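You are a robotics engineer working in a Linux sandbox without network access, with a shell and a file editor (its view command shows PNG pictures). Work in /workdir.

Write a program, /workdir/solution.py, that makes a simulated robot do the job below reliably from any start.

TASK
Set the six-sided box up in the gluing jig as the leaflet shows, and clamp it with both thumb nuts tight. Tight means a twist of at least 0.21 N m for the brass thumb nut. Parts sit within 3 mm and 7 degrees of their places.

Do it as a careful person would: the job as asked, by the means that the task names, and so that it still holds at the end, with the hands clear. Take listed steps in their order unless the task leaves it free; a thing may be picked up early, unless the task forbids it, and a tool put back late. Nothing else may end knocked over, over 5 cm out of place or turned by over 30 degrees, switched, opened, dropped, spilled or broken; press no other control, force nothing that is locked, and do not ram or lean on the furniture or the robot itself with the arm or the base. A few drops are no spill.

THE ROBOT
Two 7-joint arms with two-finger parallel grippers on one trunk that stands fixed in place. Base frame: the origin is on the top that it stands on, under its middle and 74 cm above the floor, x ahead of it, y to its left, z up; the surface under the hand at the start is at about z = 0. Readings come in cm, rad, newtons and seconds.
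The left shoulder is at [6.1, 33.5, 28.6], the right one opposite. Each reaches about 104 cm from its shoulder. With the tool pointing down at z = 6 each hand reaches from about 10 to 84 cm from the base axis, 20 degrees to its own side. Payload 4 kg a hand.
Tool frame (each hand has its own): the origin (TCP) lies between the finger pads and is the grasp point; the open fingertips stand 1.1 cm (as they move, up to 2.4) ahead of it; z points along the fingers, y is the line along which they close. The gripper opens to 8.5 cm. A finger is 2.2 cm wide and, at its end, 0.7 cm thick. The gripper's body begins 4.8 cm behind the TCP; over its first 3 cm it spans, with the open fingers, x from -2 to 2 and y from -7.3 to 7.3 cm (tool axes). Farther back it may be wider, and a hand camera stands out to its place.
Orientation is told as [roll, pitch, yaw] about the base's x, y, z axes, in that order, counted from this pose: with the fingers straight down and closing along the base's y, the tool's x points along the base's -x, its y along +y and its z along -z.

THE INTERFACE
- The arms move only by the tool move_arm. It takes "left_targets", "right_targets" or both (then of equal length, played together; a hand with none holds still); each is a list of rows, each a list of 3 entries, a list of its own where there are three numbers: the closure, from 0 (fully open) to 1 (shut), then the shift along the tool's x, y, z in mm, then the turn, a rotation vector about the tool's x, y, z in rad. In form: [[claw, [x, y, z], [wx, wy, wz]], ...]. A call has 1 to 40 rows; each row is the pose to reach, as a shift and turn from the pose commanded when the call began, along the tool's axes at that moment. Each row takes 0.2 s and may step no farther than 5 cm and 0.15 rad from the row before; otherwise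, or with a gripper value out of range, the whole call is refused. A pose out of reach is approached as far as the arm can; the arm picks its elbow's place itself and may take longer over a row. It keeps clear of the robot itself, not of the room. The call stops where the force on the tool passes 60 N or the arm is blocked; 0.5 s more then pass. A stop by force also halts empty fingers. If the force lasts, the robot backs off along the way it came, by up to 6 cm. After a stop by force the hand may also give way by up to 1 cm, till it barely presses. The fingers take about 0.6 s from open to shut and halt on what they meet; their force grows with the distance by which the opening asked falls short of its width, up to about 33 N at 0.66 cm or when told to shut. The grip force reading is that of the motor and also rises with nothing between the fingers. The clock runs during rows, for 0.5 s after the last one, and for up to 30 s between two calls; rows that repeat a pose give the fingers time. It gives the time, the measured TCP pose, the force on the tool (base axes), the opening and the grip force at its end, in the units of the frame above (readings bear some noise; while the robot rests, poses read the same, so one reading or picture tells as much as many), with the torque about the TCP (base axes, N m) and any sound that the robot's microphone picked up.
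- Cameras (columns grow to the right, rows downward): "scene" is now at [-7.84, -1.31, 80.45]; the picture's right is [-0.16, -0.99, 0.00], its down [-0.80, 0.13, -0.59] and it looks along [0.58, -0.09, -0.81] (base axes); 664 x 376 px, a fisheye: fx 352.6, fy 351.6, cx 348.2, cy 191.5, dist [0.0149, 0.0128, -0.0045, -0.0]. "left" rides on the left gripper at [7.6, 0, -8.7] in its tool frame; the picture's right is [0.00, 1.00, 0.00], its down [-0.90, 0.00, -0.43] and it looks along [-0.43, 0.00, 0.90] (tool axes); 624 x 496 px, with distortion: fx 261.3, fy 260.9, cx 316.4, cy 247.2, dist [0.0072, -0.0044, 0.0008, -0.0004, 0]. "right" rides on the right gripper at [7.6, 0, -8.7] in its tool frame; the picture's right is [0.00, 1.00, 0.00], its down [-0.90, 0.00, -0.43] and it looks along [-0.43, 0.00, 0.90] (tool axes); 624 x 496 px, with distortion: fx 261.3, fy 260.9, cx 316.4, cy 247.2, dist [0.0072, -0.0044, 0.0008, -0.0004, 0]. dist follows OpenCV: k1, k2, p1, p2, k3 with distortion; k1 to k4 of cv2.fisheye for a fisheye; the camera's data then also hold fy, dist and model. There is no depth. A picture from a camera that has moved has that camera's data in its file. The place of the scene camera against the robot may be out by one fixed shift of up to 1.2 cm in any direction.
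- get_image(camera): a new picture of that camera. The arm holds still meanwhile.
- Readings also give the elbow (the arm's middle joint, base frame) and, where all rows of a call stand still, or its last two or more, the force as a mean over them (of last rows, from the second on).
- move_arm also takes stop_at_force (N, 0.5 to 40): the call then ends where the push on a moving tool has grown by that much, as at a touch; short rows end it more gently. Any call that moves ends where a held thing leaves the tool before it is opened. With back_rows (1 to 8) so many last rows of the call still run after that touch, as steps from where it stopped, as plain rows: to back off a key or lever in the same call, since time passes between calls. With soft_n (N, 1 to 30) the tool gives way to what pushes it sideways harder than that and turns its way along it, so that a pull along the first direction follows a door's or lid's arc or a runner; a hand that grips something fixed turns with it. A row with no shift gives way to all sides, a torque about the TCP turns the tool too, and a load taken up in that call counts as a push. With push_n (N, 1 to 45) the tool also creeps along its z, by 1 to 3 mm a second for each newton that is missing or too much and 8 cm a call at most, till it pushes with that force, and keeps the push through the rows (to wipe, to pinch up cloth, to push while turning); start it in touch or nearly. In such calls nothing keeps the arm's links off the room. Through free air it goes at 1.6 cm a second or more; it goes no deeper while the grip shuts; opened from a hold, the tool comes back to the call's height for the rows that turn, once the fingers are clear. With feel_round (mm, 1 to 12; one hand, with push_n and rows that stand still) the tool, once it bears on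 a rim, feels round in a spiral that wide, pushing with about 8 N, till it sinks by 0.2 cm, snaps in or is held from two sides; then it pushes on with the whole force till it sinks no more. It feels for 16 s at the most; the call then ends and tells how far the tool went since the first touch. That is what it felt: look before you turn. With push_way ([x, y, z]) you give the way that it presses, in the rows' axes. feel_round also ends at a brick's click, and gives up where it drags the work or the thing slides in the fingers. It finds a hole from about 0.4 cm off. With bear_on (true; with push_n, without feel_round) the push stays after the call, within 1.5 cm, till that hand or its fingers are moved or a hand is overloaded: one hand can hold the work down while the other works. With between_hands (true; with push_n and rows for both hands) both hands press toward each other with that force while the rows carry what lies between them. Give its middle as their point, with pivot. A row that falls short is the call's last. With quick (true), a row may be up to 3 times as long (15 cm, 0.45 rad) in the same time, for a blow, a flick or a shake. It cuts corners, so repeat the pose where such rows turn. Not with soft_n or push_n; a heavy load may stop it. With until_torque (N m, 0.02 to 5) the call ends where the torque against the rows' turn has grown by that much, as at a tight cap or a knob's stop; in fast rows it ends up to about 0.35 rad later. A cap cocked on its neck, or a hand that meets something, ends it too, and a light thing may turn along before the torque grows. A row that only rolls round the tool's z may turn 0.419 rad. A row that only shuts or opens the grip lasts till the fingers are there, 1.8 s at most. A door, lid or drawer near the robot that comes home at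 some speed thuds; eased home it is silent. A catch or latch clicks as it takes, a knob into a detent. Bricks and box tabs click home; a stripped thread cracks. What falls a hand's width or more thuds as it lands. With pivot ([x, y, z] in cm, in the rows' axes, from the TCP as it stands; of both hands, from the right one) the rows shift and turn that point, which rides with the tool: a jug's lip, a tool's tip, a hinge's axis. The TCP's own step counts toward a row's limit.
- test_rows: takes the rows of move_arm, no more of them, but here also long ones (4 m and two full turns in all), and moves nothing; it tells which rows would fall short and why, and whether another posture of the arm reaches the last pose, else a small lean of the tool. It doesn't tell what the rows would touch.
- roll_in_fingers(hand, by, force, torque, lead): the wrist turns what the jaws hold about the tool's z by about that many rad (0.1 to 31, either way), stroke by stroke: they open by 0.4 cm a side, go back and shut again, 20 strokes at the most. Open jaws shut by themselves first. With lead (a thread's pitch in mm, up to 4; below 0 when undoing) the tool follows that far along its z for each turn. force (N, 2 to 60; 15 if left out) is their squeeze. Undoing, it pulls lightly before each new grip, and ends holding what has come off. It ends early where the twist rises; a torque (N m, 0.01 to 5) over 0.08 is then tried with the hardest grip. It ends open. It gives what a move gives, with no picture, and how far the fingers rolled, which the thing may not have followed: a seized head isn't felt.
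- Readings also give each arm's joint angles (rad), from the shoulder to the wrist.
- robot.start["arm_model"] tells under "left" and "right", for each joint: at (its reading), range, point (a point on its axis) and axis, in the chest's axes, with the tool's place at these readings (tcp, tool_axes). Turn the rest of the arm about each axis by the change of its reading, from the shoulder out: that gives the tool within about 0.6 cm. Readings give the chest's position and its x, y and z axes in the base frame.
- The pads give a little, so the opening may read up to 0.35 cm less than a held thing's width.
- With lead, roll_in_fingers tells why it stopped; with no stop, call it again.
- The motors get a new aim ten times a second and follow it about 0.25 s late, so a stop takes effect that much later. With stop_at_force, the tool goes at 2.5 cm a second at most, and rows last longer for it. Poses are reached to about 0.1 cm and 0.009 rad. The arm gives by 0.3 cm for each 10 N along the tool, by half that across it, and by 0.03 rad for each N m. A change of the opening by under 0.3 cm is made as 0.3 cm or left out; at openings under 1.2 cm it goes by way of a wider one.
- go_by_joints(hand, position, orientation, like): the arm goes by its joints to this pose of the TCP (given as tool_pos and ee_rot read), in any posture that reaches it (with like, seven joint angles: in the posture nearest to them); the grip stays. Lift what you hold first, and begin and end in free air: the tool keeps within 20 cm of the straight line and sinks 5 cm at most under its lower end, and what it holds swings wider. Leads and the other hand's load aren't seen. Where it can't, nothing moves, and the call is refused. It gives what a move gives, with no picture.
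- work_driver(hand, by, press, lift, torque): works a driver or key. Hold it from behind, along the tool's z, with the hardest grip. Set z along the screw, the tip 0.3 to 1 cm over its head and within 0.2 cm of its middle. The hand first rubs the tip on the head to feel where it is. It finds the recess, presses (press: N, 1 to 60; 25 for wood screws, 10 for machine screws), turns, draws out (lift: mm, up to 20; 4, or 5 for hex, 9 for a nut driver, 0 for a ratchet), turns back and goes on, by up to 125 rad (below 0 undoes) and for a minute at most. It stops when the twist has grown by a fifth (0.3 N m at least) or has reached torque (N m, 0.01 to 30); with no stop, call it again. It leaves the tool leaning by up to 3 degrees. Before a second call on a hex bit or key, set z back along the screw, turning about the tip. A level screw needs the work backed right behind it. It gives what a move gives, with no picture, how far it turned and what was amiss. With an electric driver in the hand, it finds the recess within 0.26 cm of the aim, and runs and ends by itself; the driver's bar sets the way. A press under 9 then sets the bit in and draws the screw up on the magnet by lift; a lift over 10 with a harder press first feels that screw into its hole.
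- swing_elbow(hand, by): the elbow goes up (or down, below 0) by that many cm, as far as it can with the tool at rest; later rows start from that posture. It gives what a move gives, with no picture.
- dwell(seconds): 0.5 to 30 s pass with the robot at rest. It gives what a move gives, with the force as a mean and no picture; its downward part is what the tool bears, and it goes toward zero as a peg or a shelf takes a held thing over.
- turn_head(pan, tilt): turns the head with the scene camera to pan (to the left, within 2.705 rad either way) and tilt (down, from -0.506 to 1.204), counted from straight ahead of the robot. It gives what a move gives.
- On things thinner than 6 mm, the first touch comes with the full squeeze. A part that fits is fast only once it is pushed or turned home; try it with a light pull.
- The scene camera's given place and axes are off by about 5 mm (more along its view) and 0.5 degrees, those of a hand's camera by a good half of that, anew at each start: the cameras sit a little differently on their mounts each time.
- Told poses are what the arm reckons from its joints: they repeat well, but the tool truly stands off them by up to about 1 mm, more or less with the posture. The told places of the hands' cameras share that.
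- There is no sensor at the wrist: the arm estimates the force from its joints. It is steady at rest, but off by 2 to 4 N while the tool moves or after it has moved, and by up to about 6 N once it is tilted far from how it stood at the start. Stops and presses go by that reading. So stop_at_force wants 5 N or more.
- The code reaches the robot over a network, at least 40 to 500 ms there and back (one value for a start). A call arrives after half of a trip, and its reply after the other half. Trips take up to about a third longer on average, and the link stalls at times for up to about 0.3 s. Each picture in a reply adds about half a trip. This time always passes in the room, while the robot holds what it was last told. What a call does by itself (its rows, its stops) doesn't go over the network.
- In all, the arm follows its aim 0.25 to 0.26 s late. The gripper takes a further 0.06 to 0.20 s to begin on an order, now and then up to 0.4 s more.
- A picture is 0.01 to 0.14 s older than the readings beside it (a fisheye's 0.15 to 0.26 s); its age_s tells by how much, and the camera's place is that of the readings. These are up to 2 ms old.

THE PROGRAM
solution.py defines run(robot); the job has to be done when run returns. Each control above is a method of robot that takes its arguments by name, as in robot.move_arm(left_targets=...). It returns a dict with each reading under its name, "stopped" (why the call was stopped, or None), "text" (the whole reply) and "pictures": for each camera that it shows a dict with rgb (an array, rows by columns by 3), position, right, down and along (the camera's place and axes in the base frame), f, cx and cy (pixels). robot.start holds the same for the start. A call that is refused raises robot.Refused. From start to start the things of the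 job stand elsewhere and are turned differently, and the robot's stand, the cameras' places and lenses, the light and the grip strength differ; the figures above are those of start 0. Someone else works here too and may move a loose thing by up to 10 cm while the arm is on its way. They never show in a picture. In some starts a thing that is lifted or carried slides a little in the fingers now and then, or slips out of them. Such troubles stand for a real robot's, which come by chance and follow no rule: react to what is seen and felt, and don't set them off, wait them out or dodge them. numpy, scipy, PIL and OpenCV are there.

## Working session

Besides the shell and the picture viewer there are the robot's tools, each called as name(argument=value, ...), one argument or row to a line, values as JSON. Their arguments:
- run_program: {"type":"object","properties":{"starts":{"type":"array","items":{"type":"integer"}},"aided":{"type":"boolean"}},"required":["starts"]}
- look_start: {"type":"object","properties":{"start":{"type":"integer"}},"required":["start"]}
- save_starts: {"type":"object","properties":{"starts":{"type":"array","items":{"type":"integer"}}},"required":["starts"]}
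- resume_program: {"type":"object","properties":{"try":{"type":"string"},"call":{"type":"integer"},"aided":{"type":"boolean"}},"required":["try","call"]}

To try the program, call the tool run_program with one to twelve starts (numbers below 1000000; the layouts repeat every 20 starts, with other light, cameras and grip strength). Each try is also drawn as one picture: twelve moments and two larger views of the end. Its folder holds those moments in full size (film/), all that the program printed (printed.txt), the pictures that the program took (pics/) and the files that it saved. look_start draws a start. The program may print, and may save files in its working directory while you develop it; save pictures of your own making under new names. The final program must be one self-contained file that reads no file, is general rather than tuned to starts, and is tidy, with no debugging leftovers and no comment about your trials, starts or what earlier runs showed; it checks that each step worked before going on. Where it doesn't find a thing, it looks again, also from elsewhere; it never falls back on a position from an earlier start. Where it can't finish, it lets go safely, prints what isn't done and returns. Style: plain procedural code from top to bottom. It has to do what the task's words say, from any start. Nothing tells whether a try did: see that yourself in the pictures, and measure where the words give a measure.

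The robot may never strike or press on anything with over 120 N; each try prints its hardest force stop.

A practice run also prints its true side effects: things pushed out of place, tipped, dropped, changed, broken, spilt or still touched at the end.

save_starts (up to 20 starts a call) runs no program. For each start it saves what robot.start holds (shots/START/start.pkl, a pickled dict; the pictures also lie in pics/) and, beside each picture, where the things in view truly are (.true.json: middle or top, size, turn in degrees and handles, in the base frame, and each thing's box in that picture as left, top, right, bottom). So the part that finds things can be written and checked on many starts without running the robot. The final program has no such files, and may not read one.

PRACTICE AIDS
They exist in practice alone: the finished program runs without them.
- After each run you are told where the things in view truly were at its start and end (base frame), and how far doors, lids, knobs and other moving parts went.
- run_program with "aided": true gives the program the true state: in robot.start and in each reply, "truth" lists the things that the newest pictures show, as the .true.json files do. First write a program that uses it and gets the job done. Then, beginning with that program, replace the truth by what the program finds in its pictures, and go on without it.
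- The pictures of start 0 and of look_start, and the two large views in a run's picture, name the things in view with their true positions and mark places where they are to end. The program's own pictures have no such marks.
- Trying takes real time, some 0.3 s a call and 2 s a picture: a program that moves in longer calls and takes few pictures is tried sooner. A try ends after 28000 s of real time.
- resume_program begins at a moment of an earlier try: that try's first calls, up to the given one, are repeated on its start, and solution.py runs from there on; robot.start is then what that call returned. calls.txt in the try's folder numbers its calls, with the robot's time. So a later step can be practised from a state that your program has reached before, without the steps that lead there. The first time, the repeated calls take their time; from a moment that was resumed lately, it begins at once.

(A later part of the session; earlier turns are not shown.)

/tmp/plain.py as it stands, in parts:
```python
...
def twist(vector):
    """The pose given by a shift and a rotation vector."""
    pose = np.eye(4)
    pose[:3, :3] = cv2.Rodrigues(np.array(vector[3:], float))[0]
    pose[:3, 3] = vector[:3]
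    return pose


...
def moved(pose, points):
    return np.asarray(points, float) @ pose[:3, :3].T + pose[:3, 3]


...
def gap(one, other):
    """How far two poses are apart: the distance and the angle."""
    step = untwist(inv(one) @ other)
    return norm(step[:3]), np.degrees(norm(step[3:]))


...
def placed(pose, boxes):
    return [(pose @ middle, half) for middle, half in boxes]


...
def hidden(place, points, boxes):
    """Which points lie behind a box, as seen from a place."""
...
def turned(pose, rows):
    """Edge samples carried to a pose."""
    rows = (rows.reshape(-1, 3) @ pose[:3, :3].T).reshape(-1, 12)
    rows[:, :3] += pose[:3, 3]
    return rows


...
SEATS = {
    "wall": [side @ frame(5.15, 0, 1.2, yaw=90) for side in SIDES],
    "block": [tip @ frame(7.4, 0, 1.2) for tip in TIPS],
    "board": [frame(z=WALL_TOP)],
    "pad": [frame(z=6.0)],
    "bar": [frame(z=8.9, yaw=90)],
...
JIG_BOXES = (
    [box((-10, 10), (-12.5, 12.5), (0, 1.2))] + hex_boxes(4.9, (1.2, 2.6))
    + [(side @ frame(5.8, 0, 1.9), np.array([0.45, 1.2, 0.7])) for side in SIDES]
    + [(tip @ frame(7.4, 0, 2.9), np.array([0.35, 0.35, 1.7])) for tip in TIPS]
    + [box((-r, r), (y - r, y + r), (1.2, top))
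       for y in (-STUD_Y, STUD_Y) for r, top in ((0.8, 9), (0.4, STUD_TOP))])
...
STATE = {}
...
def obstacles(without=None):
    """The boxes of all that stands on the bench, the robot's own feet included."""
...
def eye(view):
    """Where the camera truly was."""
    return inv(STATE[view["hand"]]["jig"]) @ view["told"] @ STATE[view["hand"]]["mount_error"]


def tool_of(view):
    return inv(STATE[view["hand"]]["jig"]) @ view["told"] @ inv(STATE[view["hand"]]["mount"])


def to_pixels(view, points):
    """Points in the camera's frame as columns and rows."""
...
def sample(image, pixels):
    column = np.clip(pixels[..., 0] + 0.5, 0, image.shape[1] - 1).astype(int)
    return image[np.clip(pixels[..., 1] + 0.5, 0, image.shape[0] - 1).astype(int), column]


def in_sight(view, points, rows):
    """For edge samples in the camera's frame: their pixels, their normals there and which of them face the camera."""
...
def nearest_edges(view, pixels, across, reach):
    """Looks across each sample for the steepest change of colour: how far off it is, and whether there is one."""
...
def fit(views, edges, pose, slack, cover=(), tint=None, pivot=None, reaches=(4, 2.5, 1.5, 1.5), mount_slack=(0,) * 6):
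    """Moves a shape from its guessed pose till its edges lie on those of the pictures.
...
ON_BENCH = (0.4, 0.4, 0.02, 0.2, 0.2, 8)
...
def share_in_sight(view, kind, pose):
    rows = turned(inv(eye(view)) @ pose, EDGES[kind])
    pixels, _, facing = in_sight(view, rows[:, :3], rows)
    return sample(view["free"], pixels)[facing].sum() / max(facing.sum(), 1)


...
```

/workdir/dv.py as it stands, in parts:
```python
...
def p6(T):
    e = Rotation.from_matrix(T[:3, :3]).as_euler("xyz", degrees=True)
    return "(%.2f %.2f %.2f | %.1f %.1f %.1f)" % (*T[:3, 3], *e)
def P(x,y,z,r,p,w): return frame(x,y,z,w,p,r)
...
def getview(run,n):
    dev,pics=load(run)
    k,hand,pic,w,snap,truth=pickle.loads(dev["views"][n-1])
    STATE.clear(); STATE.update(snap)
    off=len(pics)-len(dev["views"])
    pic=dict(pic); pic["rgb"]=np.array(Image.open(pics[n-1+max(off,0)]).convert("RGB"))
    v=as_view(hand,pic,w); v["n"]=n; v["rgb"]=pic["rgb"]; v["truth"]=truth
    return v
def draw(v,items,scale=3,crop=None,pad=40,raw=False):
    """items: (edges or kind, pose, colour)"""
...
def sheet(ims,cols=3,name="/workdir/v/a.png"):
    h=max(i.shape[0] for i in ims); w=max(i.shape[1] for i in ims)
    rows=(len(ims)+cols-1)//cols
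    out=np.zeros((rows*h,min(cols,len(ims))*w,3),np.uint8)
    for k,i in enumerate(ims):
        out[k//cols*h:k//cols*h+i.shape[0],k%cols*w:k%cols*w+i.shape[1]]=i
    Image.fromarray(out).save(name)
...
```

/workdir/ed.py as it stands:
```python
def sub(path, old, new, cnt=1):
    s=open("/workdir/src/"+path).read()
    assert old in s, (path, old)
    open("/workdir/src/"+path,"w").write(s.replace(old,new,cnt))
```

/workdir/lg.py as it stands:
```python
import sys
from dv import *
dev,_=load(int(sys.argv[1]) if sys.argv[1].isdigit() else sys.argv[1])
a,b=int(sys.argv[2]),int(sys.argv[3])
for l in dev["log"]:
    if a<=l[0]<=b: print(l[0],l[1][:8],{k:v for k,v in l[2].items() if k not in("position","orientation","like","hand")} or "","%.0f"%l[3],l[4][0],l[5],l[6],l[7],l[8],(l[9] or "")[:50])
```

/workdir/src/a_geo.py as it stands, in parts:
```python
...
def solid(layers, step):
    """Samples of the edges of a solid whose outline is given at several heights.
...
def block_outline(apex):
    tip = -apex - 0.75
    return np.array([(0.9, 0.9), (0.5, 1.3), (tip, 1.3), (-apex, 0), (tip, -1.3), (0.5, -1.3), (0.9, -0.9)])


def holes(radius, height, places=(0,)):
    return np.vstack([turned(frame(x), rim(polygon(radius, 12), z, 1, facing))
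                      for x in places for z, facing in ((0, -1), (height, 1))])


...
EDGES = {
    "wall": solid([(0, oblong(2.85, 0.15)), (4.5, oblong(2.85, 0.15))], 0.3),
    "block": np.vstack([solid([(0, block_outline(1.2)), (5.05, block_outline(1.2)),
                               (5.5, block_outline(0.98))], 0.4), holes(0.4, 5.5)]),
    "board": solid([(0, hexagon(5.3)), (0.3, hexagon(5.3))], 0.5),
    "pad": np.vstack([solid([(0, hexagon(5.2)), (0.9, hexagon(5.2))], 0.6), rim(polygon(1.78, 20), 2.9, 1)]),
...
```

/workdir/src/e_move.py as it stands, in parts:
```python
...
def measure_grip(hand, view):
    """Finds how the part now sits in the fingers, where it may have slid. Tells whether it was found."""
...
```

```bash
cd /workdir; grep -v "go_by_joints\|move_arm" runs/009*/printed.txt | cut -c1-230
```

```text
[48 130s] MARK do_step wall
[49 134s] MARK set_part wall 0
[49 134s] plan wall cost 0.1 part (-6.02 19.38 0.60 | 0.1 -0.0 89.3) grip (0.00 0.00 5.34 | 0.0 0.0 0.0)
[51 139s] look_again wall pic 1 support 0.81 at (-6.06 19.54 0.60 | -0.1 0.0 89.5) moved 0.16 0.3
[57 150s] pick wall True width 0.29
[59 154s] measure_grip True pic 2 support 0.91 change in part frame (-0.01 -0.03 0.02 | 0.0 0.2 0.0)
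[59 154s] jig_in pic 2 support 0.88 at (0.00 0.02 0.00 | 0.0 0.0 0.0)
[70 175s] feel_for_seat True off (0.04 -0.10 1.10 | -0.1 -0.1 -0.1) force [-0.8, 0.4, 1.2]
[71 178s] lower_into True off (0.05 -0.05 -0.04 | -0.1 -0.0 -0.1) force [2.2, -1.0, 2.1]
[75 183s] check_seat wall True pic 3 support 0.92 at (4.56 2.49 1.28 | 0.0 1.1 119.7) off (-0.13 -0.05 0.08 | 0.0 1.1 -0.3)
[75 183s] MARK set_part wall 1
[75 183s] plan wall cost 3.2 part (-2.46 19.51 0.60 | 0.2 -0.0 89.5) grip (-2.22 0.00 5.12 | 0.0 -30.0 0.0)
[78 193s] look_again wall pic 4 support 0.87 at (-2.42 19.53 0.60 | 0.0 -0.0 90.1) moved 0.04 0.6
[84 204s] pick wall True width 0.29
[86 210s] measure_grip True pic 5 support 0.91 change in part frame (0.06 -0.05 0.03 | 0.0 0.0 0.0)
[86 210s] jig_in pic 5 support 0.91 at (-0.04 -0.04 0.00 | 0.0 0.0 -0.0)
[89 218s] lower_into True off (-0.01 0.03 0.02 | 0.1 0.1 0.0) force [-0.7, 1.1, 7.3]
[93 223s] check_seat wall True pic 6 support 0.84 at (-0.00 5.12 1.17 | -0.3 0.3 -0.5) off (-0.00 -0.03 -0.03 | -0.3 0.3 -0.5)
[93 223s] MARK set_part wall 2
[93 223s] plan wall cost 0.0 part (1.21 19.24 0.60 | -0.1 -0.0 90.5) grip (0.00 0.00 5.34 | 0.0 0.0 0.0)
[95 228s] look_again wall pic 7 support 0.59 at (1.31 19.56 0.60 | -0.2 0.0 86.2) moved 0.33 4.3
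[101 238s] pick wall True width 0.29
[104 244s] measure_grip True pic 8 support 0.79 change in part frame (0.02 -0.04 0.00 | 0.0 0.1 0.0)
[104 244s] jig_in pic 8 support 0.91 at (-0.00 -0.01 0.00 | 0.0 0.0 -0.0)
[107 252s] lower_into True off (0.02 -0.02 -0.01 | 0.1 0.2 -0.1) force [1.5, 2.0, 1.6]
[111 257s] check_seat wall True pic 9 support 0.92 at (-4.51 2.48 1.24 | 0.2 0.7 59.8) off (-0.11 0.00 0.04 | 0.2 0.7 -0.2)
[111 257s] MARK set_part wall 3
[111 257s] plan wall cost 0.1 part (12.00 19.53 0.60 | 0.0 0.0 90.1) grip (0.00 0.00 5.34 | 0.0 0.0 0.0)
[113 261s] look_again wall pic 10 support 0.59 at (12.28 19.61 0.60 | -0.1 -0.0 90.4) moved 0.29 0.4
[119 272s] pick wall True width 0.29
[121 275s] measure_grip True pic 11 support 0.89 change in part frame (0.00 -0.04 0.01 | -0.0 -0.1 0.0)
[121 275s] jig_in pic 11 support 0.88 at (0.02 0.02 0.00 | 0.0 0.0 0.0)
[124 284s] lower_into True off (-0.01 0.01 -0.00 | 0.0 -0.0 -0.3) force [1.2, 2.2, 4.9]
[128 288s] check_seat wall True pic 12 support 0.86 at (-4.38 -2.59 1.15 | -0.4 0.3 119.4) off (-0.05 -0.07 -0.05 | -0.4 0.3 -0.6)
[128 288s] MARK set_part wall 4
[128 288s] plan wall cost 3.2 part (4.80 19.47 0.60 | -0.0 0.0 90.2) grip (-2.22 0.00 5.12 | 0.0 -30.0 0.0)
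[130 296s] look_again wall pic 13 support 0.82 at (4.76 19.57 0.59 | 0.0 0.1 89.9) moved 0.10 0.3
[136 306s] pick wall True width 0.29
[139 315s] measure_grip True pic 14 support 0.97 change in part frame (0.06 -0.03 0.03 | 0.0 -0.1 0.0)
[139 315s] jig_in pic 14 support 0.79 at (0.02 0.04 0.00 | 0.0 0.0 0.1)
[149 334s] feel_for_seat True off (0.16 -0.02 1.20 | -0.1 0.1 -0.1) force [5.3, 0.7, 2.2]
[150 337s] lower_into True off (0.15 -0.02 -0.03 | -0.1 -0.1 -0.1) force [3.2, -0.4, 1.0]
[154 341s] check_seat wall True pic 15 support 0.80 at (0.00 -5.14 1.15 | 0.1 0.5 179.7) off (-0.00 -0.01 -0.05 | 0.1 0.5 -0.3)
[154 341s] MARK set_part wall 5
[154 341s] plan wall cost 0.1 part (8.39 19.51 0.60 | 0.0 -0.0 89.8) grip (0.00 0.00 5.34 | 0.0 0.0 180.0)
[157 349s] look_again wall pic 16 support 0.97 at (8.34 19.56 0.60 | 0.1 -0.1 89.9) moved 0.08 0.1
[163 359s] pick wall True width 0.29
[165 362s] measure_grip True pic 17 support 0.94 change in part frame (0.02 0.04 0.01 | 0.0 -0.3 -0.0)
[165 362s] jig_in pic 17 support 0.92 at (0.01 -0.00 0.00 | 0.0 0.0 0.0)
[168 371s] lower_into True off (-0.00 0.04 -0.04 | 0.1 -0.2 -0.1) force [2.5, 0.9, 1.0]
[172 375s] check_seat wall True pic 18 support 0.88 at (4.39 -2.49 1.15 | 0.6 -0.5 59.9) off (0.04 0.10 -0.05 | 0.6 -0.5 -0.1)
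[172 375s] MARK do_step block
[176 385s] spot pic 19 block 0.96(-0.09 -40.36 -0.00 | 0.2 0.0 111.7) 0.84(-8.22 -21.11 -0.00 | 0.2 0.0 131.3) 0.84(-17.14 0.91 -0.00 | -0.0 0.0 -37.0) 0.76(-12.01 4.26 -0.00 | -0.0 -0.0 -171.1) 0.74(-13.79 -14.03 -0.00 | -0.0 0.0
[176 385s] spot pic 19 nut 0.81(2.74 -16.77 0.00 | 0.0 -0.0 0.4) 0.77(3.68 -24.75 -0.00 | -0.0 -0.0 1.8)
[178 392s] spot pic 20 block 1.00(-17.03 0.86 0.00 | 0.0 -0.0 -41.8) 0.81(-11.81 4.16 -0.01 | -0.0 0.0 -173.3) 0.72(-0.07 -40.24 -0.01 | 0.1 0.0 113.1) 0.68(-11.73 -37.94 -0.00 | 0.1 -0.0 140.8) 0.65(-7.36 -22.07 -0.00 | -0.0 0.0 
[178 392s] spot pic 20 nut 0.77(3.74 -24.76 0.00 | 0.0 0.0 -0.0) 0.71(2.80 -16.81 0.00 | 0.0 0.0 -1.7)
[181 402s] spot pic 21 block 0.71(-0.07 -40.30 -0.00 | -0.2 0.2 113.5) 0.71(-8.08 -21.12 -0.00 | -0.1 0.0 127.6) 0.71(-11.78 -37.90 -0.00 | -0.1 -0.0 137.7) 0.63(-13.71 -14.07 -0.00 | -0.1 0.0 -115.4)
[181 402s] spot pic 21 nut 0.68(2.72 -16.85 0.00 | 0.0 -0.0 1.7) 0.68(3.67 -24.80 0.00 | 0.0 -0.0 2.2)
[184 415s] spot pic 22 block 0.90(-8.14 -21.11 -0.01 | 0.0 0.1 127.1) 0.79(-12.03 4.27 0.00 | 0.2 0.0 -173.8) 0.73(-17.16 0.91 -0.00 | -0.0 0.0 -31.6) 0.71(-13.31 -12.75 -0.00 | -0.0 0.0 68.4) 0.70(-11.74 -38.02 0.00 | -0.0 0.0 12
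[184 415s] spot pic 22 nut 0.70(2.67 -16.75 -0.00 | -0.0 0.0 -5.8)
[186 425s] spot pic 23 block 0.73(-0.11 -40.28 -0.01 | 0.1 0.0 115.0) 0.56(-10.47 -38.60 0.00 | -0.0 -0.0 -25.2)
[186 425s] spot pic 23 nut 0.69(2.79 -16.78 0.00 | 0.0 0.0 4.6)
[186 425s] travel FAILED right to (-27.69 -48.12 20.21 | 180.0 -5.0 -0.0)
[188 432s] spot pic 24 block 0.98(-17.05 0.98 -0.00 | -0.0 0.1 -30.8) 0.81(-0.11 -40.29 -0.01 | 0.1 0.0 113.7) 0.76(-11.85 -37.95 -0.01 | 0.1 0.0 142.3) 0.75(-8.11 -21.11 -0.00 | 0.1 0.0 132.2) 0.68(-13.74 -13.95 -0.01 | -0.1 0.1 
[188 432s] spot pic 24 bar 0.99(19.58 -36.50 -0.00 | -0.0 0.0 125.9)
[188 432s] spot pic 24 nut 0.78(2.74 -16.73 -0.00 | -0.0 -0.0 -0.8) 0.75(3.67 -24.69 0.00 | -0.0 0.0 1.1)
[188 432s] MARK set_part block 0
[188 432s] plan block cost 1.1 part (-17.05 0.98 -0.00 | -0.0 0.1 -30.8) grip (-0.45 0.00 6.00 | 0.0 0.0 180.0)
[190 442s] look_again block pic 25 support 0.97 at (-17.15 0.92 -0.01 | -0.1 0.0 -32.4) moved 0.12 1.6
[196 452s] pick block True width 2.59
[198 455s] measure_grip True pic 26 support 0.76 change in part frame (-0.01 0.01 -0.03 | -0.0 -0.2 0.0)
[198 455s] jig_in pic 26 support 0.87 at (-0.01 0.01 0.00 | 0.0 0.0 -0.0)
[201 466s] lower_into True off (0.01 0.04 -0.04 | 0.0 0.1 -0.2) force [1.6, 1.8, 2.5]
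[205 470s] check_seat block True pic 27 support 0.93 at (7.45 -0.00 1.36 | -0.0 0.5 -0.4) off (0.05 -0.00 0.16 | -0.0 0.5 -0.4)
[205 470s] MARK set_part block 1
[205 470s] plan block cost 3.4 part (-12.03 4.27 0.00 | 0.2 0.0 -173.8) grip (-0.96 0.00 5.91 | 0.0 -20.0 0.0)
[207 474s] look_again block pic 28 support 0.75 at (-12.09 4.27 -0.02 | 0.3 0.0 -174.5) moved 0.06 0.7
[213 485s] pick block True width 2.59
[216 493s] measure_grip True pic 29 support 0.75 change in part frame (0.38 -0.03 -0.15 | -0.0 -0.7 -0.0)
[216 493s] jig_in pic 29 support 0.94 at (-0.03 -0.00 0.00 | 0.0 0.0 -0.1)
[224 507s] feel_for_seat True off (0.25 -0.01 3.06 | 0.0 -0.2 0.2) force [2.0, 3.4, -0.7]
[225 512s] lower_into True off (0.39 0.02 -0.04 | 0.1 -0.5 0.2) force [4.3, 3.3, -0.4]
[229 517s] check_seat block True pic 30 support 0.88 at (3.66 6.45 1.24 | 0.1 -0.1 59.8) off (0.02 0.06 0.04 | 0.1 -0.1 -0.2)
[229 517s] MARK set_part block 2
[229 517s] plan block cost 3.5 part (-0.11 -40.29 -0.01 | 0.1 0.0 113.7) grip (-0.96 0.00 5.91 | 0.0 -20.0 0.0)
[232 524s] look_again block pic 31 support 0.60 at (-0.09 -40.24 -0.02 | 0.0 -0.1 114.1) moved 0.05 0.4
[238 535s] pick block True width 2.59
[240 540s] measure_grip True pic 32 support 0.79 change in part frame (0.34 -0.01 -0.16 | 0.0 -0.3 -0.0)
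[240 540s] jig_in pic 32 support 0.96 at (-0.03 0.02 0.00 | 0.0 0.0 0.1)
[249 556s] feel_for_seat True off (0.20 -0.08 3.08 | 0.0 -0.2 0.0) force [1.0, 0.4, 0.1]
[258 574s] feel_for_seat True off (0.30 -0.05 1.61 | 0.3 -0.2 0.3) force [0.4, 3.6, -1.4]
[259 577s] lower_into True off (0.32 -0.01 -0.04 | 0.2 -0.4 0.2) force [-0.1, 4.4, -1.3]
[263 582s] check_seat block True pic 33 support 0.71 at (-3.71 6.43 1.25 | -0.4 -0.4 119.8) off (0.02 0.00 0.05 | -0.4 -0.4 -0.2)
[263 582s] MARK set_part block 3
[263 582s] plan block cost 1.4 part (-8.11 -21.11 -0.00 | 0.1 0.0 132.2) grip (-0.71 0.00 5.98 | 0.0 -10.0 0.0)
[266 588s] look_again block pic 34 support 0.63 at (-8.15 -21.04 -0.02 | 0.1 -0.1 128.8) moved 0.09 3.4
[272 598s] pick block True width 2.59
[274 602s] measure_grip True pic 35 support 0.83 change in part frame (0.33 -0.02 -0.18 | -0.0 -1.2 0.0)
[274 602s] jig_in pic 35 support 0.85 at (-0.01 -0.01 0.00 | 0.0 0.0 0.0)
[284 620s] feel_for_seat True off (0.24 -0.01 3.03 | 0.2 0.1 -0.0) force [0.3, 1.9, -1.7]
[285 625s] lower_into True off (0.30 -0.02 -0.13 | 0.1 0.1 -0.0) force [-1.6, 2.0, -2.7]
[289 629s] check_seat block True pic 36 support 0.85 at (-7.39 -0.01 1.09 | 0.2 0.6 179.8) off (-0.01 0.01 -0.11 | 0.2 0.6 -0.2)
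[289 629s] MARK set_part block 4
[289 629s] plan block cost 3.4 part (-11.85 -37.95 -0.01 | 0.1 0.0 142.3) grip (-0.96 0.00 5.91 | 0.0 -20.0 0.0)
[292 636s] look_again block pic 37 support 0.64 at (-11.86 -37.96 -0.03 | 0.1 -0.1 141.0) moved 0.02 1.2
[298 647s] pick block True width 2.59
[301 655s] measure_grip True pic 38 support 0.79 change in part frame (0.31 -0.02 -0.13 | 0.0 -0.3 -0.0)
[301 655s] jig_in pic 38 support 0.94 at (0.00 -0.00 0.00 | 0.0 0.0 -0.0)
[311 673s] feel_for_seat True off (0.18 0.05 3.05 | -0.0 -0.0 0.2) force [0.6, 2.6, -1.0]
[312 679s] lower_into True off (0.31 -0.02 -0.08 | -0.1 -0.4 0.3) force [-1.1, -0.5, -1.5]
[316 683s] check_seat block True pic 39 support 0.86 at (-3.64 -6.47 1.25 | 0.9 -0.4 -120.4) off (0.02 0.08 0.05 | 0.9 -0.4 -0.4)
[316 683s] MARK set_part block 5
[316 683s] plan block cost 3.3 part (-13.74 -13.95 -0.01 | -0.1 0.1 -114.6) grip (-0.96 0.00 5.91 | 0.0 -20.0 0.0)
[319 687s] look_again block pic 40 support 0.68 at (-13.86 -14.05 -0.03 | -0.1 0.0 -117.6) moved 0.16 3.0
[325 698s] pick block True width 2.59
[327 702s] measure_grip True pic 41 support 0.80 change in part frame (0.28 -0.02 -0.11 | 0.0 -0.6 -0.0)
[327 702s] jig_in pic 41 support 0.88 at (0.02 0.04 0.00 | 0.0 0.0 0.1)
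[337 720s] feel_for_seat True off (0.24 0.04 3.05 | -0.1 0.1 0.1) force [1.0, 3.0, -1.4]
[338 726s] lower_into True off (0.33 -0.00 -0.09 | -0.2 -0.2 0.1) force [-0.1, -1.5, 0.3]
[342 730s] check_seat block True pic 42 support 0.64 at (3.65 -6.37 1.32 | -0.3 -0.1 -59.8) off (-0.06 -0.02 0.12 | -0.3 -0.1 0.2)
[342 730s] MARK do_step board
[345 741s] MARK lay_board
[345 741s] plan board cost 0.1 part (-4.20 33.55 5.90 | 89.9 -0.0 90.0) grip (0.00 5.94 0.15 | -90.0 0.0 0.0)
[347 745s] look_again board pic 43 support 0.98 at (-4.16 33.56 5.90 | 89.8 -0.0 89.9) moved 0.04 0.1
[353 756s] pick board True width 0.29
[355 761s] measure_grip True pic 44 support 0.91 change in part frame (-0.07 0.10 0.00 | 0.0 0.0 -0.0)
[371 791s] check_seat board True pic 49 support 1.00 at (0.01 -0.01 5.75 | 0.2 -0.0 -0.5) off (0.01 -0.01 0.05 | 0.2 -0.0 -0.5)
[371 791s] MARK do_step pad
[372 796s] MARK set_part pad 0
[372 796s] plan pad cost 0.0 part (12.66 35.48 -0.03 | -0.2 -0.1 16.0) grip (0.00 0.00 3.52 | 0.0 0.0 150.0)
[375 804s] look_again pad pic 50 support 0.94 at (12.63 35.49 -0.03 | -0.2 -0.1 16.0) moved 0.04 0.1
[381 815s] pick pad False width 4.96
Not done: pad
[381 815s] cpu 53
```

```bash
cd /workdir && python3 lg.py 9 354 382 | cut -c1-170; cat > x.py <<'EOF'
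from dv import *
ims=[]
for n in (45,46,47,48):
    v=getview(9,n); ims.append(draw(v,[],2,crop=(200,120,430,330)))
for n in (26,29,35):
    v=getview(9,n); ims.append(draw(v,[("block",tool_of(v)@STATE["right"]["load"]["grip"],G)],3,crop=(235,150,395,330)))
v=getview(9,50); ims.append(draw(v,[],0.75,crop="all"))
sheet(ims,4)
EOF
python3 x.py
```

```text
354 move_arm  761 l (0.04 0.01 24.18 | -180.0 0.1 -0.1) [2.7, -1.3, 1.8] 0.29 [0.83, 0.51, -0.11, 1.41, 0.06, 1.23, -0.94] 
356 move_arm  765 l (1.55 0.93 20.58 | 142.0 0.1 -59.6) [3.3, 2.1, 1.5] 0.29 [0.24, 0.83, -0.56, 1.28, -0.22, 1.37, 0.42] 
357 go_by_jo  767 l (1.38 0.94 20.59 | 141.9 0.3 -60.1) [3.9, 0.0, -1.3] 0.29 [0.51, 0.76, -0.03, 1.29, -0.55, 1.48, 0.68] 
358 move_arm  769 l (1.40 0.94 16.04 | 142.2 -0.0 -60.1) [3.1, 0.6, 0.8] 0.29 [0.51, 0.81, -0.04, 1.35, -0.55, 1.38, 0.73] 
359 move_arm {'stop_at_force': 7} 772 l (1.43 0.93 14.56 | 142.1 0.0 -60.1) [3.4, 0.2, 0.4] 0.29 [0.5, 0.83, -0.04, 1.36, -0.55, 1.35, 0.75] 
361 move_arm  773 l (1.43 0.93 14.55 | 142.1 0.0 -60.1) [3.4, 0.3, 0.1] 2.4 [0.5, 0.83, -0.04, 1.36, -0.55, 1.35, 0.75] 
363 move_arm {'stop_at_force': 10} 778 l (3.81 2.22 11.95 | 142.1 0.0 -60.1) [4.8, 0.1, 0.8] 2.4 [0.47, 0.9, -0.04, 1.31, -0.54, 1.35, 0.78] 
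365 move_arm {'stop_at_force': 10} 782 l (4.85 2.76 8.91 | 142.1 0.0 -60.2) [4.0, 0.9, 1.2] 2.4 [0.45, 0.96, -0.04, 1.29, -0.53, 1.32, 0.82] 
367 move_arm  785 l (6.13 3.52 8.90 | 142.1 0.0 -60.2) [4.9, 1.3, 0.6] 2.4 [0.43, 0.97, -0.03, 1.25, -0.52, 1.35, 0.82] 
368 move_arm  787 l (6.15 3.53 15.94 | 142.2 0.0 -60.2) [3.3, 1.2, 3.7] 2.4 [0.44, 0.87, -0.02, 1.21, -0.52, 1.48, 0.76] 
369 move_arm  788 l (6.17 3.53 15.94 | 142.1 0.0 -60.2) [3.3, 1.1, 3.6] 8.51 [0.44, 0.87, -0.02, 1.21, -0.52, 1.48, 0.76] 
370 move_arm  791 l (-1.66 3.12 16.96 | 180.0 0.3 -59.9) [1.2, 0.7, 0.8] 8.51 [1.01, 0.51, 0.19, 1.66, -0.11, 0.98, 0.26] 
372 move_arm  796 r (-4.96 -30.00 33.04 | -179.9 0.0 -0.1) [2.1, 3.9, -1.8] 8.51 [-0.13, -0.11, -0.0, 1.89, -0.0, 1.36, 0.12] 
373 move_arm  802 l (12.68 35.46 10.46 | 179.7 -0.1 -13.8) [3.1, 0.2, 1.1] 8.51 [0.35, 0.58, 0.4, 1.84, -0.32, 0.78, 0.47] 
374 go_by_jo  804 l (12.66 35.50 10.56 | 179.9 -0.1 -13.9) [-1.0, 0.8, -0.2] 8.51 [0.07, 0.56, -0.0, 1.83, -0.0, 0.75, 0.17] 
376 move_arm  806 l (12.64 35.50 10.53 | 179.9 -0.1 -13.8) [-1.1, 0.8, -0.2] 4.93 [0.07, 0.56, -0.0, 1.83, -0.0, 0.75, 0.17] 
377 move_arm  807 l (12.59 35.51 8.46 | 179.9 -0.1 -13.9) [1.3, 0.6, 1.3] 4.93 [0.07, 0.6, -0.0, 1.85, -0.0, 0.69, 0.17] 
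378 move_arm {'stop_at_force': 10} 810 l (12.61 35.53 3.48 | 179.9 -0.1 -13.9) [1.3, 0.2, 1.0] 4.93 [0.07, 0.7, -0.0, 1.88, -0.0, 0.56, 0.17] 
379 move_arm  812 l (12.60 35.53 3.47 | 179.9 -0.1 -13.9) [1.4, 0.2, 1.0] 0.0 [0.07, 0.7, -0.0, 1.88, -0.0, 0.56, 0.17] 
380 move_arm  813 l (12.61 35.53 3.47 | 179.9 -0.1 -13.9) [1.3, 0.1, 1.1] 4.96 [0.07, 0.7, -0.0, 1.88, -0.0, 0.56, 0.17] 
381 move_arm  815 l (12.63 35.50 10.51 | 179.9 -0.1 -13.9) [1.3, 1.1, 1.5] 4.96 [0.07, 0.56, -0.0, 1.83, -0.0, 0.75, 0.17] 
```

View /workdir/v/a.png

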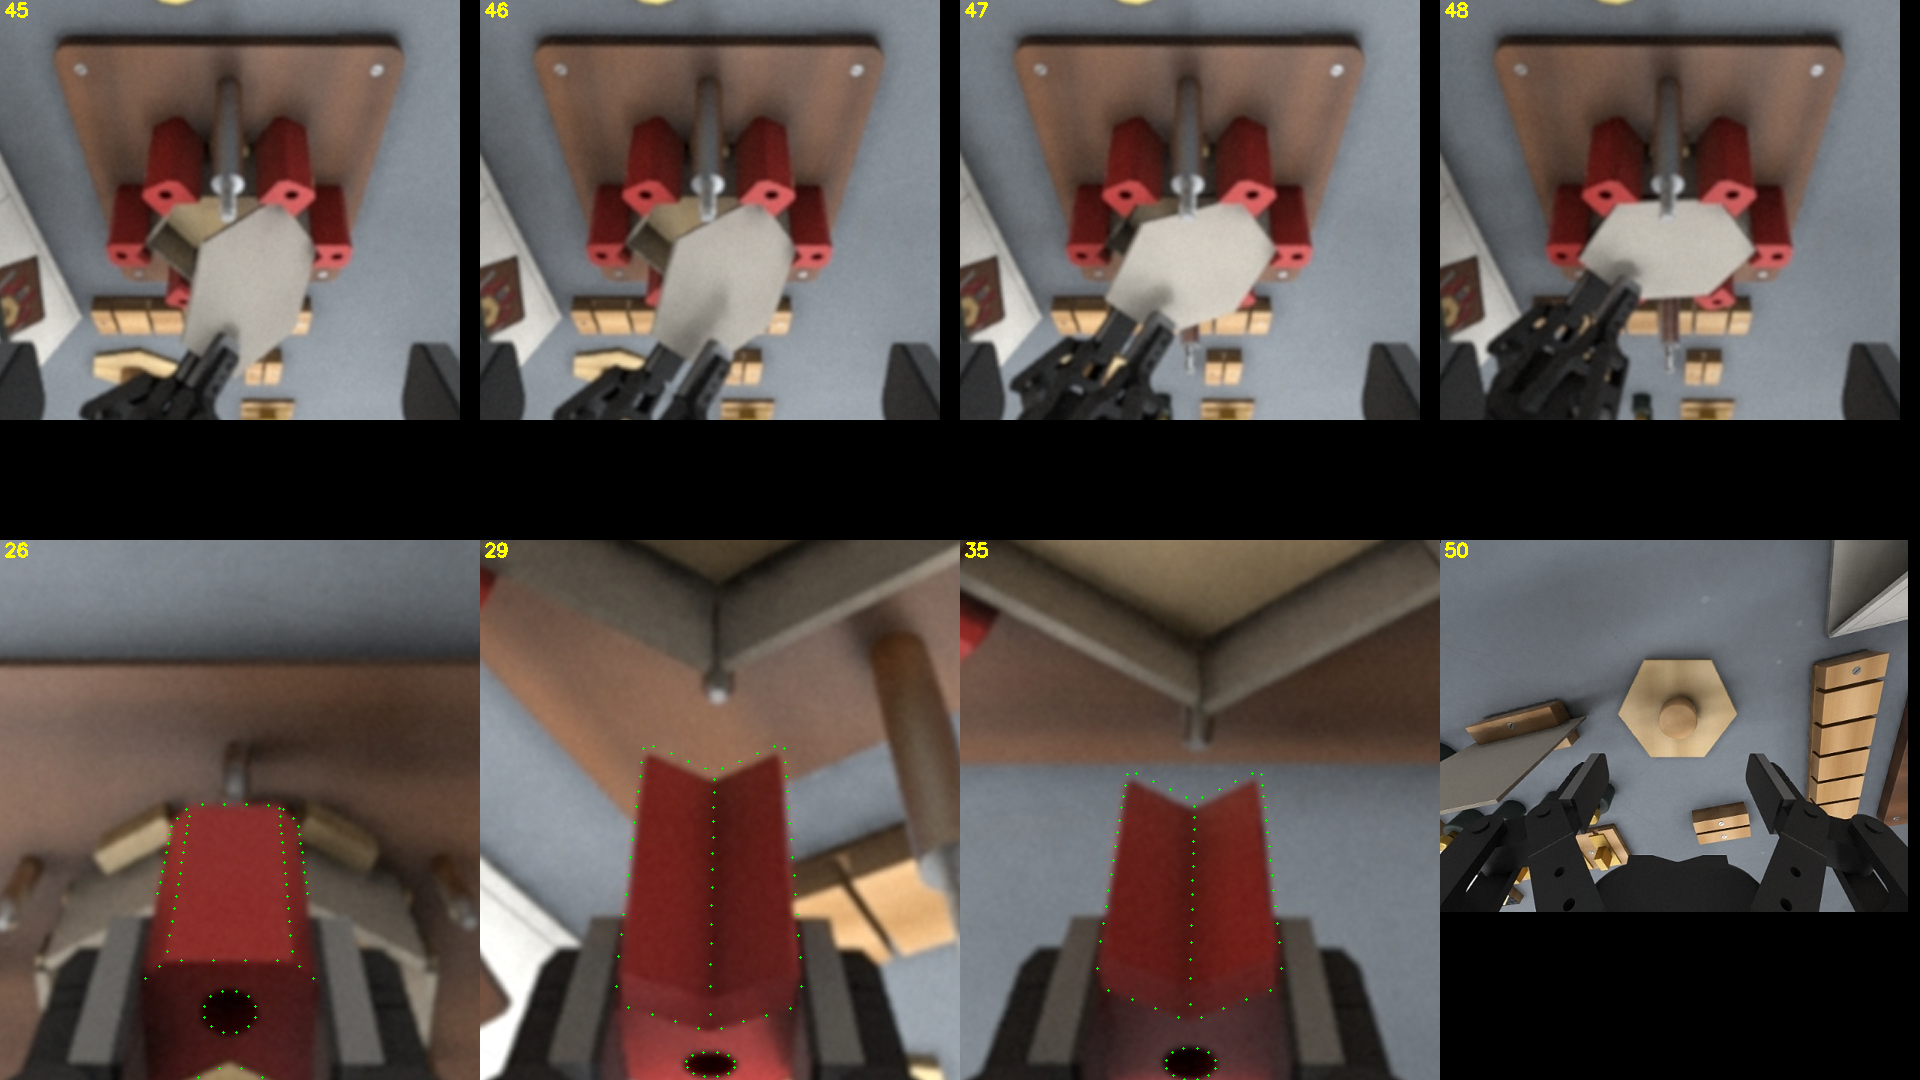

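View /workdir/runs/009_start0/film.png

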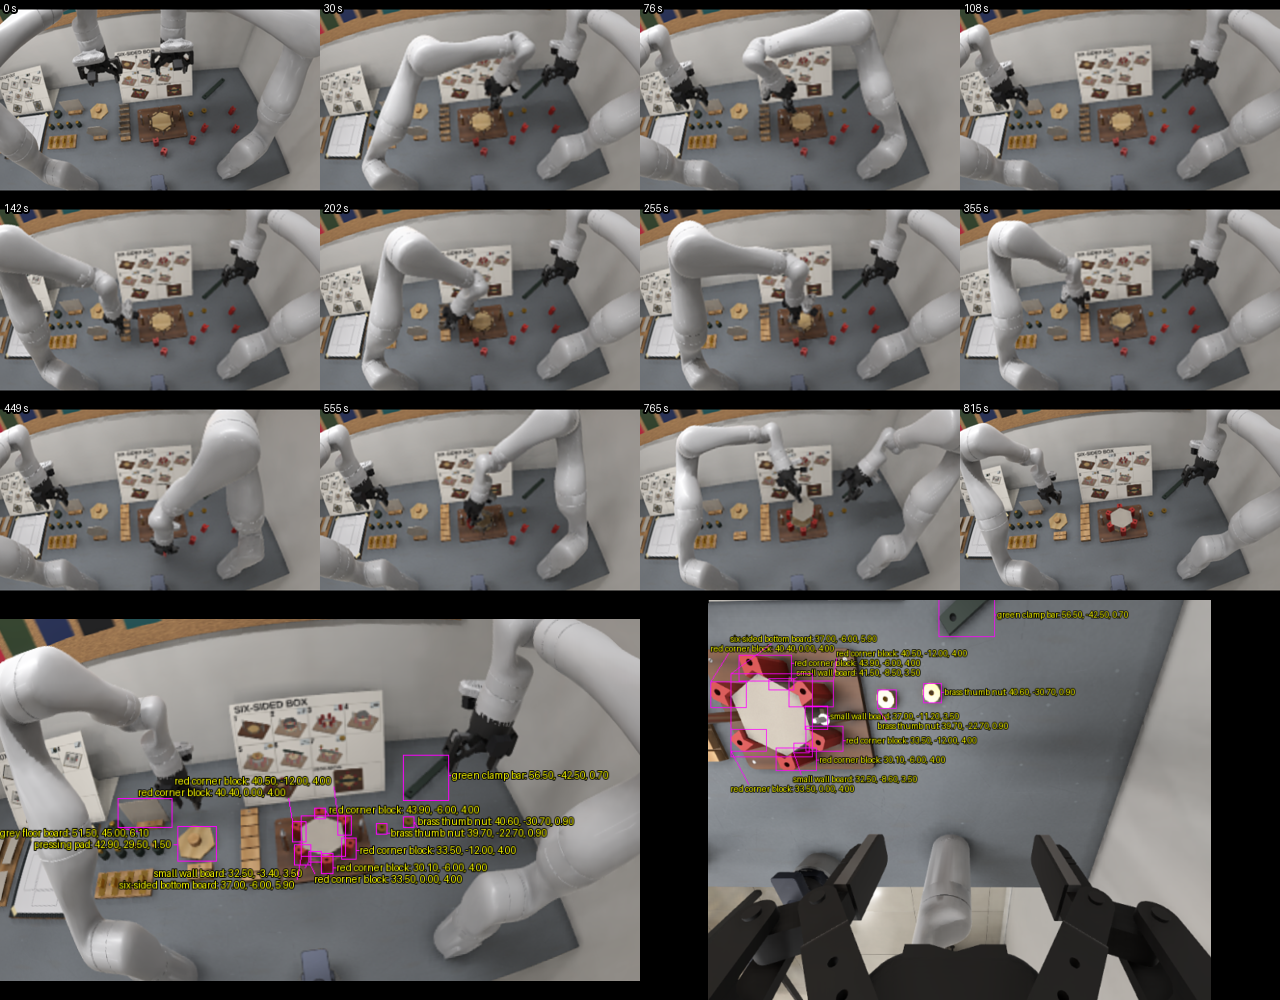

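```bash
cd /workdir && python3 - <<'EOF'
import sys,re; sys.path.insert(0,"/workdir")
from ed import sub
sub("a_geo.py",'''    "block": np.vstack([solid([(0, block_outline(1.2)), (5.05, block_outline(1.2)),
                               (5.5, block_outline(0.98))], 0.4), holes(0.4, 5.5)]),''','''    "block": np.vstack([solid([(0, block_outline(0.98)), (0.45, block_outline(1.2)), (5.05, block_outline(1.2)),
                               (5.5, block_outline(0.98))], 0.4), holes(0.4, 5.5)]),''')
EOF
cat > x.py <<'EOF'
from dv import *
ims=[]
for n in (29,35,41):
    v=getview(9,n); L=STATE["right"]["load"]; g=L["grip"]; measure_grip("right",v); print(n,p6(inv(g)@L["grip"]))
    if n<40: ims.append(draw(v,[("block",tool_of(v)@L["grip"],G)],5,pad=8))
for n,p in ((25,P(-17.15,.92,0,0,0,-32.4)),(28,P(-12.09,4.27,0,0,0,-174.5)),(31,P(-.09,-40.24,0,0,0,114.1)),(34,P(-8.15,-21.04,0,0,0,128.8)),(37,P(-11.86,-37.96,0,0,0,141)),(40,P(-13.86,-14.05,0,0,0,-117.6))):
    v=getview(9,n); q,s,_=fit([v],EDGES["block"],p,ON_BENCH,[],"red"); print(n,p6(q),s,fit([v],EDGES["block"],p,ON_BENCH,[])[1])
    ims.append(draw(v,[("block",q,G)],6,pad=8))
sheet(ims,4)
EOF
python3 x.py
```

```text
29 (0.35 -0.02 -0.15 | 0.0 -0.6 -0.0)
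35 (0.09 -0.01 -0.11 | -0.0 0.4 0.0)
41 (0.05 -0.01 -0.04 | -0.0 0.2 0.0)
25 (-17.15 0.92 -0.01 | -0.1 0.0 -32.4) 0.9714285714285714 0.9714285714285714
28 (-12.08 4.28 -0.02 | 0.1 0.1 -174.9) 0.6976744186046512 0.7209302325581395
31 (-0.06 -40.29 -0.00 | -0.1 0.1 114.3) 0.627906976744186 0.6511627906976745
34 (-8.12 -21.07 -0.00 | -0.1 0.1 129.0) 0.7261904761904762 0.7857142857142857
37 (-11.82 -37.97 -0.01 | 0.0 0.1 141.1) 0.6744186046511628 0.6976744186046512
40 (-13.82 -14.02 -0.01 | -0.0 0.1 -116.5) 0.7325581395348837 0.7441860465116279
```

View /workdir/v/a.png

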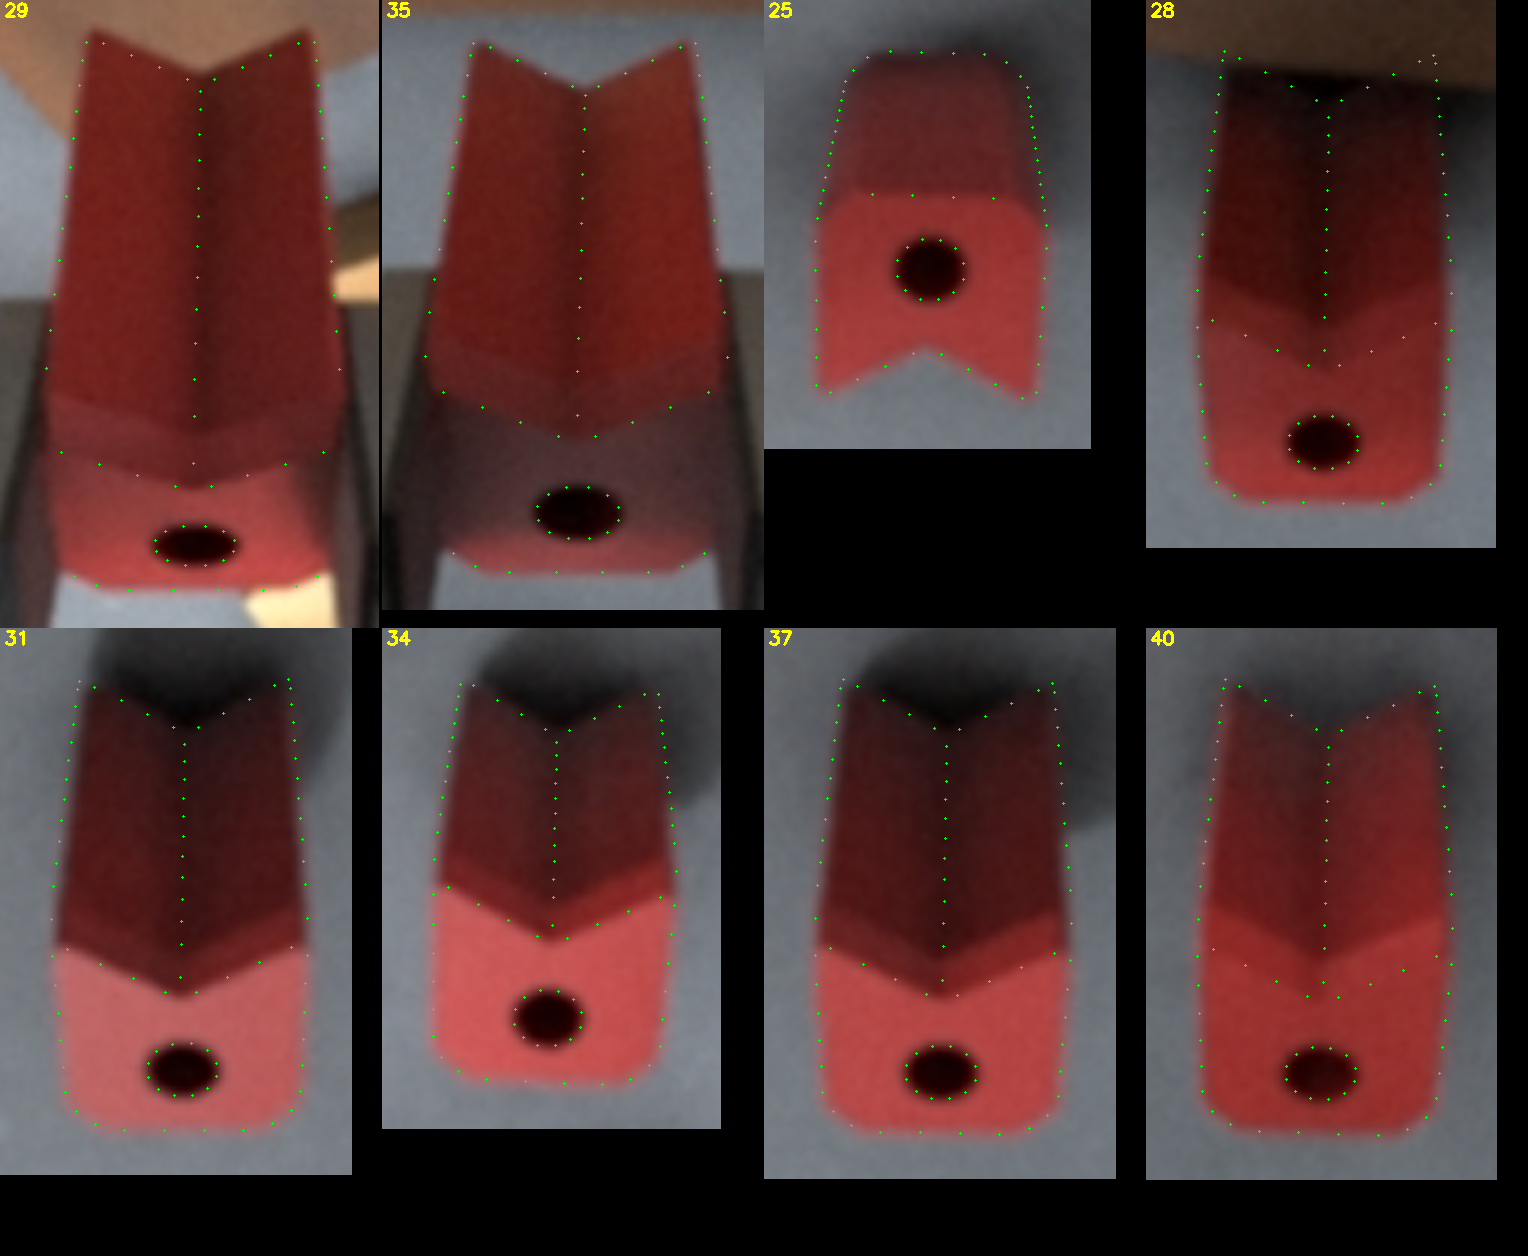

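```bash
cd /workdir && cat > shapefit.py <<'EOF'
from dv import *
from scipy.optimize import least_squares
def shapefit(model, p0, names, items, iters=4, psig=0.3):
    """items: (view, camera pose, part pose, slack, cover)"""
    p=np.array(p0,float); d=np.zeros((len(items),6))
    for it in range(iters):
        E=model(p); M=[]
        for k,(v,cam,pose,slack,cover) in enumerate(items):
            rows=turned(inv(cam)@pose@twist(d[k]),E); px,ac,sh=in_sight(v,rows[:,:3],rows)
            sh&=sample(v["field"],px)>0
            sh[sh]=~hidden(np.zeros(3),rows[sh,:3],v["fingers"]+placed(inv(cam),cover))
            s,f=nearest_edges(v,px[sh],ac[sh],2.5 if it<2 else 1.5)
            M.append((np.flatnonzero(sh)[f],(px[sh]+s[:,None]*ac[sh])[f],ac[sh][f]))
        base=E[:,:3]; J=[]
        for i in range(len(p)):
            q=p.copy(); q[i]+=1e-5; J.append((model(q)[:,:3]-base)/1e-5)
        J=np.array(J)
        def res(x):
            pts=base+np.tensordot(x[:len(p)]-p,J,1); out=[(x[:len(p)]-p0)/psig]
            for k,(v,cam,pose,slack,cover) in enumerate(items):
                dd=x[len(p)+6*k:len(p)+6*k+6]; idx,t,ac=M[k]
                out+= [((to_pixels(v,moved(inv(cam)@pose@twist(dd),pts[idx]))-t)*ac).sum(1)/0.5, 3*dd/np.r_[slack[:3],np.radians(slack[3:])]]
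            return np.concatenate(out)
        r=least_squares(res,np.r_[p,d.ravel()],loss="soft_l1",max_nfev=12); p=r.x[:len(p)]; d=r.x[len(p):].reshape(-1,6)
        print(it,"rms %.2f"%(np.median(np.abs(r.fun))*0.5),dict(zip(names,np.round(p,3).tolist())))
    return p,d
EOF
cat > x.py <<'EOF'
from shapefit import *
items=[]
for n in (26,29,32,35,38,41):
    v=getview(9,n); items.append((v,eye(v),tool_of(v)@STATE["right"]["load"]["grip"],(.1,.1,.1,.3,.5,.3),[]))
for n,p in ((25,P(-17.15,.92,0,0,0,-32.4)),(28,P(-12.09,4.27,0,0,0,-174.5)),(31,P(-.09,-40.24,0,0,0,114.1)),(34,P(-8.15,-21.04,0,0,0,128.8)),(37,P(-11.86,-37.96,0,0,0,141)),(40,P(-13.86,-14.05,0,0,0,-117.6))):
    v=getview(9,n); items.append((v,eye(v),p,(.5,.5,.05,.2,.2,10),JIG_BOXES))
    for q in STATE["loose"]["block"]:
        if gap(p,q)[0]>3 and share_in_sight(v,"block",q)>.9:
            q2,s,_=fit([v],EDGES["block"],q,ON_BENCH,obstacles(q),"red")
            if s>.65: items.append((v,eye(v),q2,(.5,.5,.05,.2,.2,10),obstacles(q)))
for n,k in ((27,0),(30,1),(33,2),(36,3),(39,4),(42,5)):
    v=getview(9,n); items.append((v,eye(v),SEATS["block"][k],(.1,.1,.05,1,1,2),obstacles()))
print(len(items))
names="back backc sidex wide tipx tipw apex cap h ztop zbot hole shx".split()
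def model(p):
    back,backc,sidex,wide,tipx,tipw,apex,cap,h,ztop,zbot,hole,shx=p
    def o(c): return np.array([(back,backc),(sidex,wide),(shx,wide),(tipx+c,tipw),(-apex+c,0),(tipx+c,-tipw),(shx,-wide),(sidex,-wide),(back,-backc)])
    return np.vstack([solid([(0,o(cap)),(zbot,o(0)),(ztop,o(0)),(h,o(cap))],0.413),holes(hole,h)])
p,d=shapefit(model,[.9,.9,.5,1.3,-1.9,1.2,1.2,.22,5.5,5.05,.45,.4,-1.2],names,items)
print(d[:6])
EOF
python3 x.py
```

```text
22
0 rms 0.19 {'back': 0.899, 'backc': 0.914, 'sidex': 0.459, 'wide': 1.307, 'tipx': -1.91, 'tipw': 1.251, 'apex': 1.217, 'cap': 0.226, 'h': 5.517, 'ztop': 5.05, 'zbot': 0.417, 'hole': 0.399, 'shx': -1.427}
1 rms 0.18 {'back': 0.897, 'backc': 0.913, 'sidex': 0.479, 'wide': 1.3, 'tipx': -1.908, 'tipw': 1.254, 'apex': 1.215, 'cap': 0.223, 'h': 5.521, 'ztop': 5.036, 'zbot': 0.412, 'hole': 0.399, 'shx': -1.525}
2 rms 0.17 {'back': 0.898, 'backc': 0.913, 'sidex': 0.476, 'wide': 1.3, 'tipx': -1.907, 'tipw': 1.254, 'apex': 1.212, 'cap': 0.221, 'h': 5.519, 'ztop': 5.021, 'zbot': 0.4, 'hole': 0.399, 'shx': -1.541}
3 rms 0.18 {'back': 0.898, 'backc': 0.912, 'sidex': 0.475, 'wide': 1.301, 'tipx': -1.902, 'tipw': 1.254, 'apex': 1.204, 'cap': 0.216, 'h': 5.515, 'ztop': 5.064, 'zbot': 0.349, 'hole': 0.399, 'shx': -1.543}
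[[ 0.    0.01 -0.02  0.   -0.   -0.  ]
 [ 0.03 -0.03 -0.02 -0.   -0.    0.  ]
 [-0.02  0.   -0.01  0.    0.   -0.  ]
 [-0.02 -0.02 -0.   -0.   -0.    0.  ]
 [-0.01 -0.01  0.    0.    0.    0.  ]
 [-0.05 -0.02  0.01 -0.   -0.    0.  ]]
```

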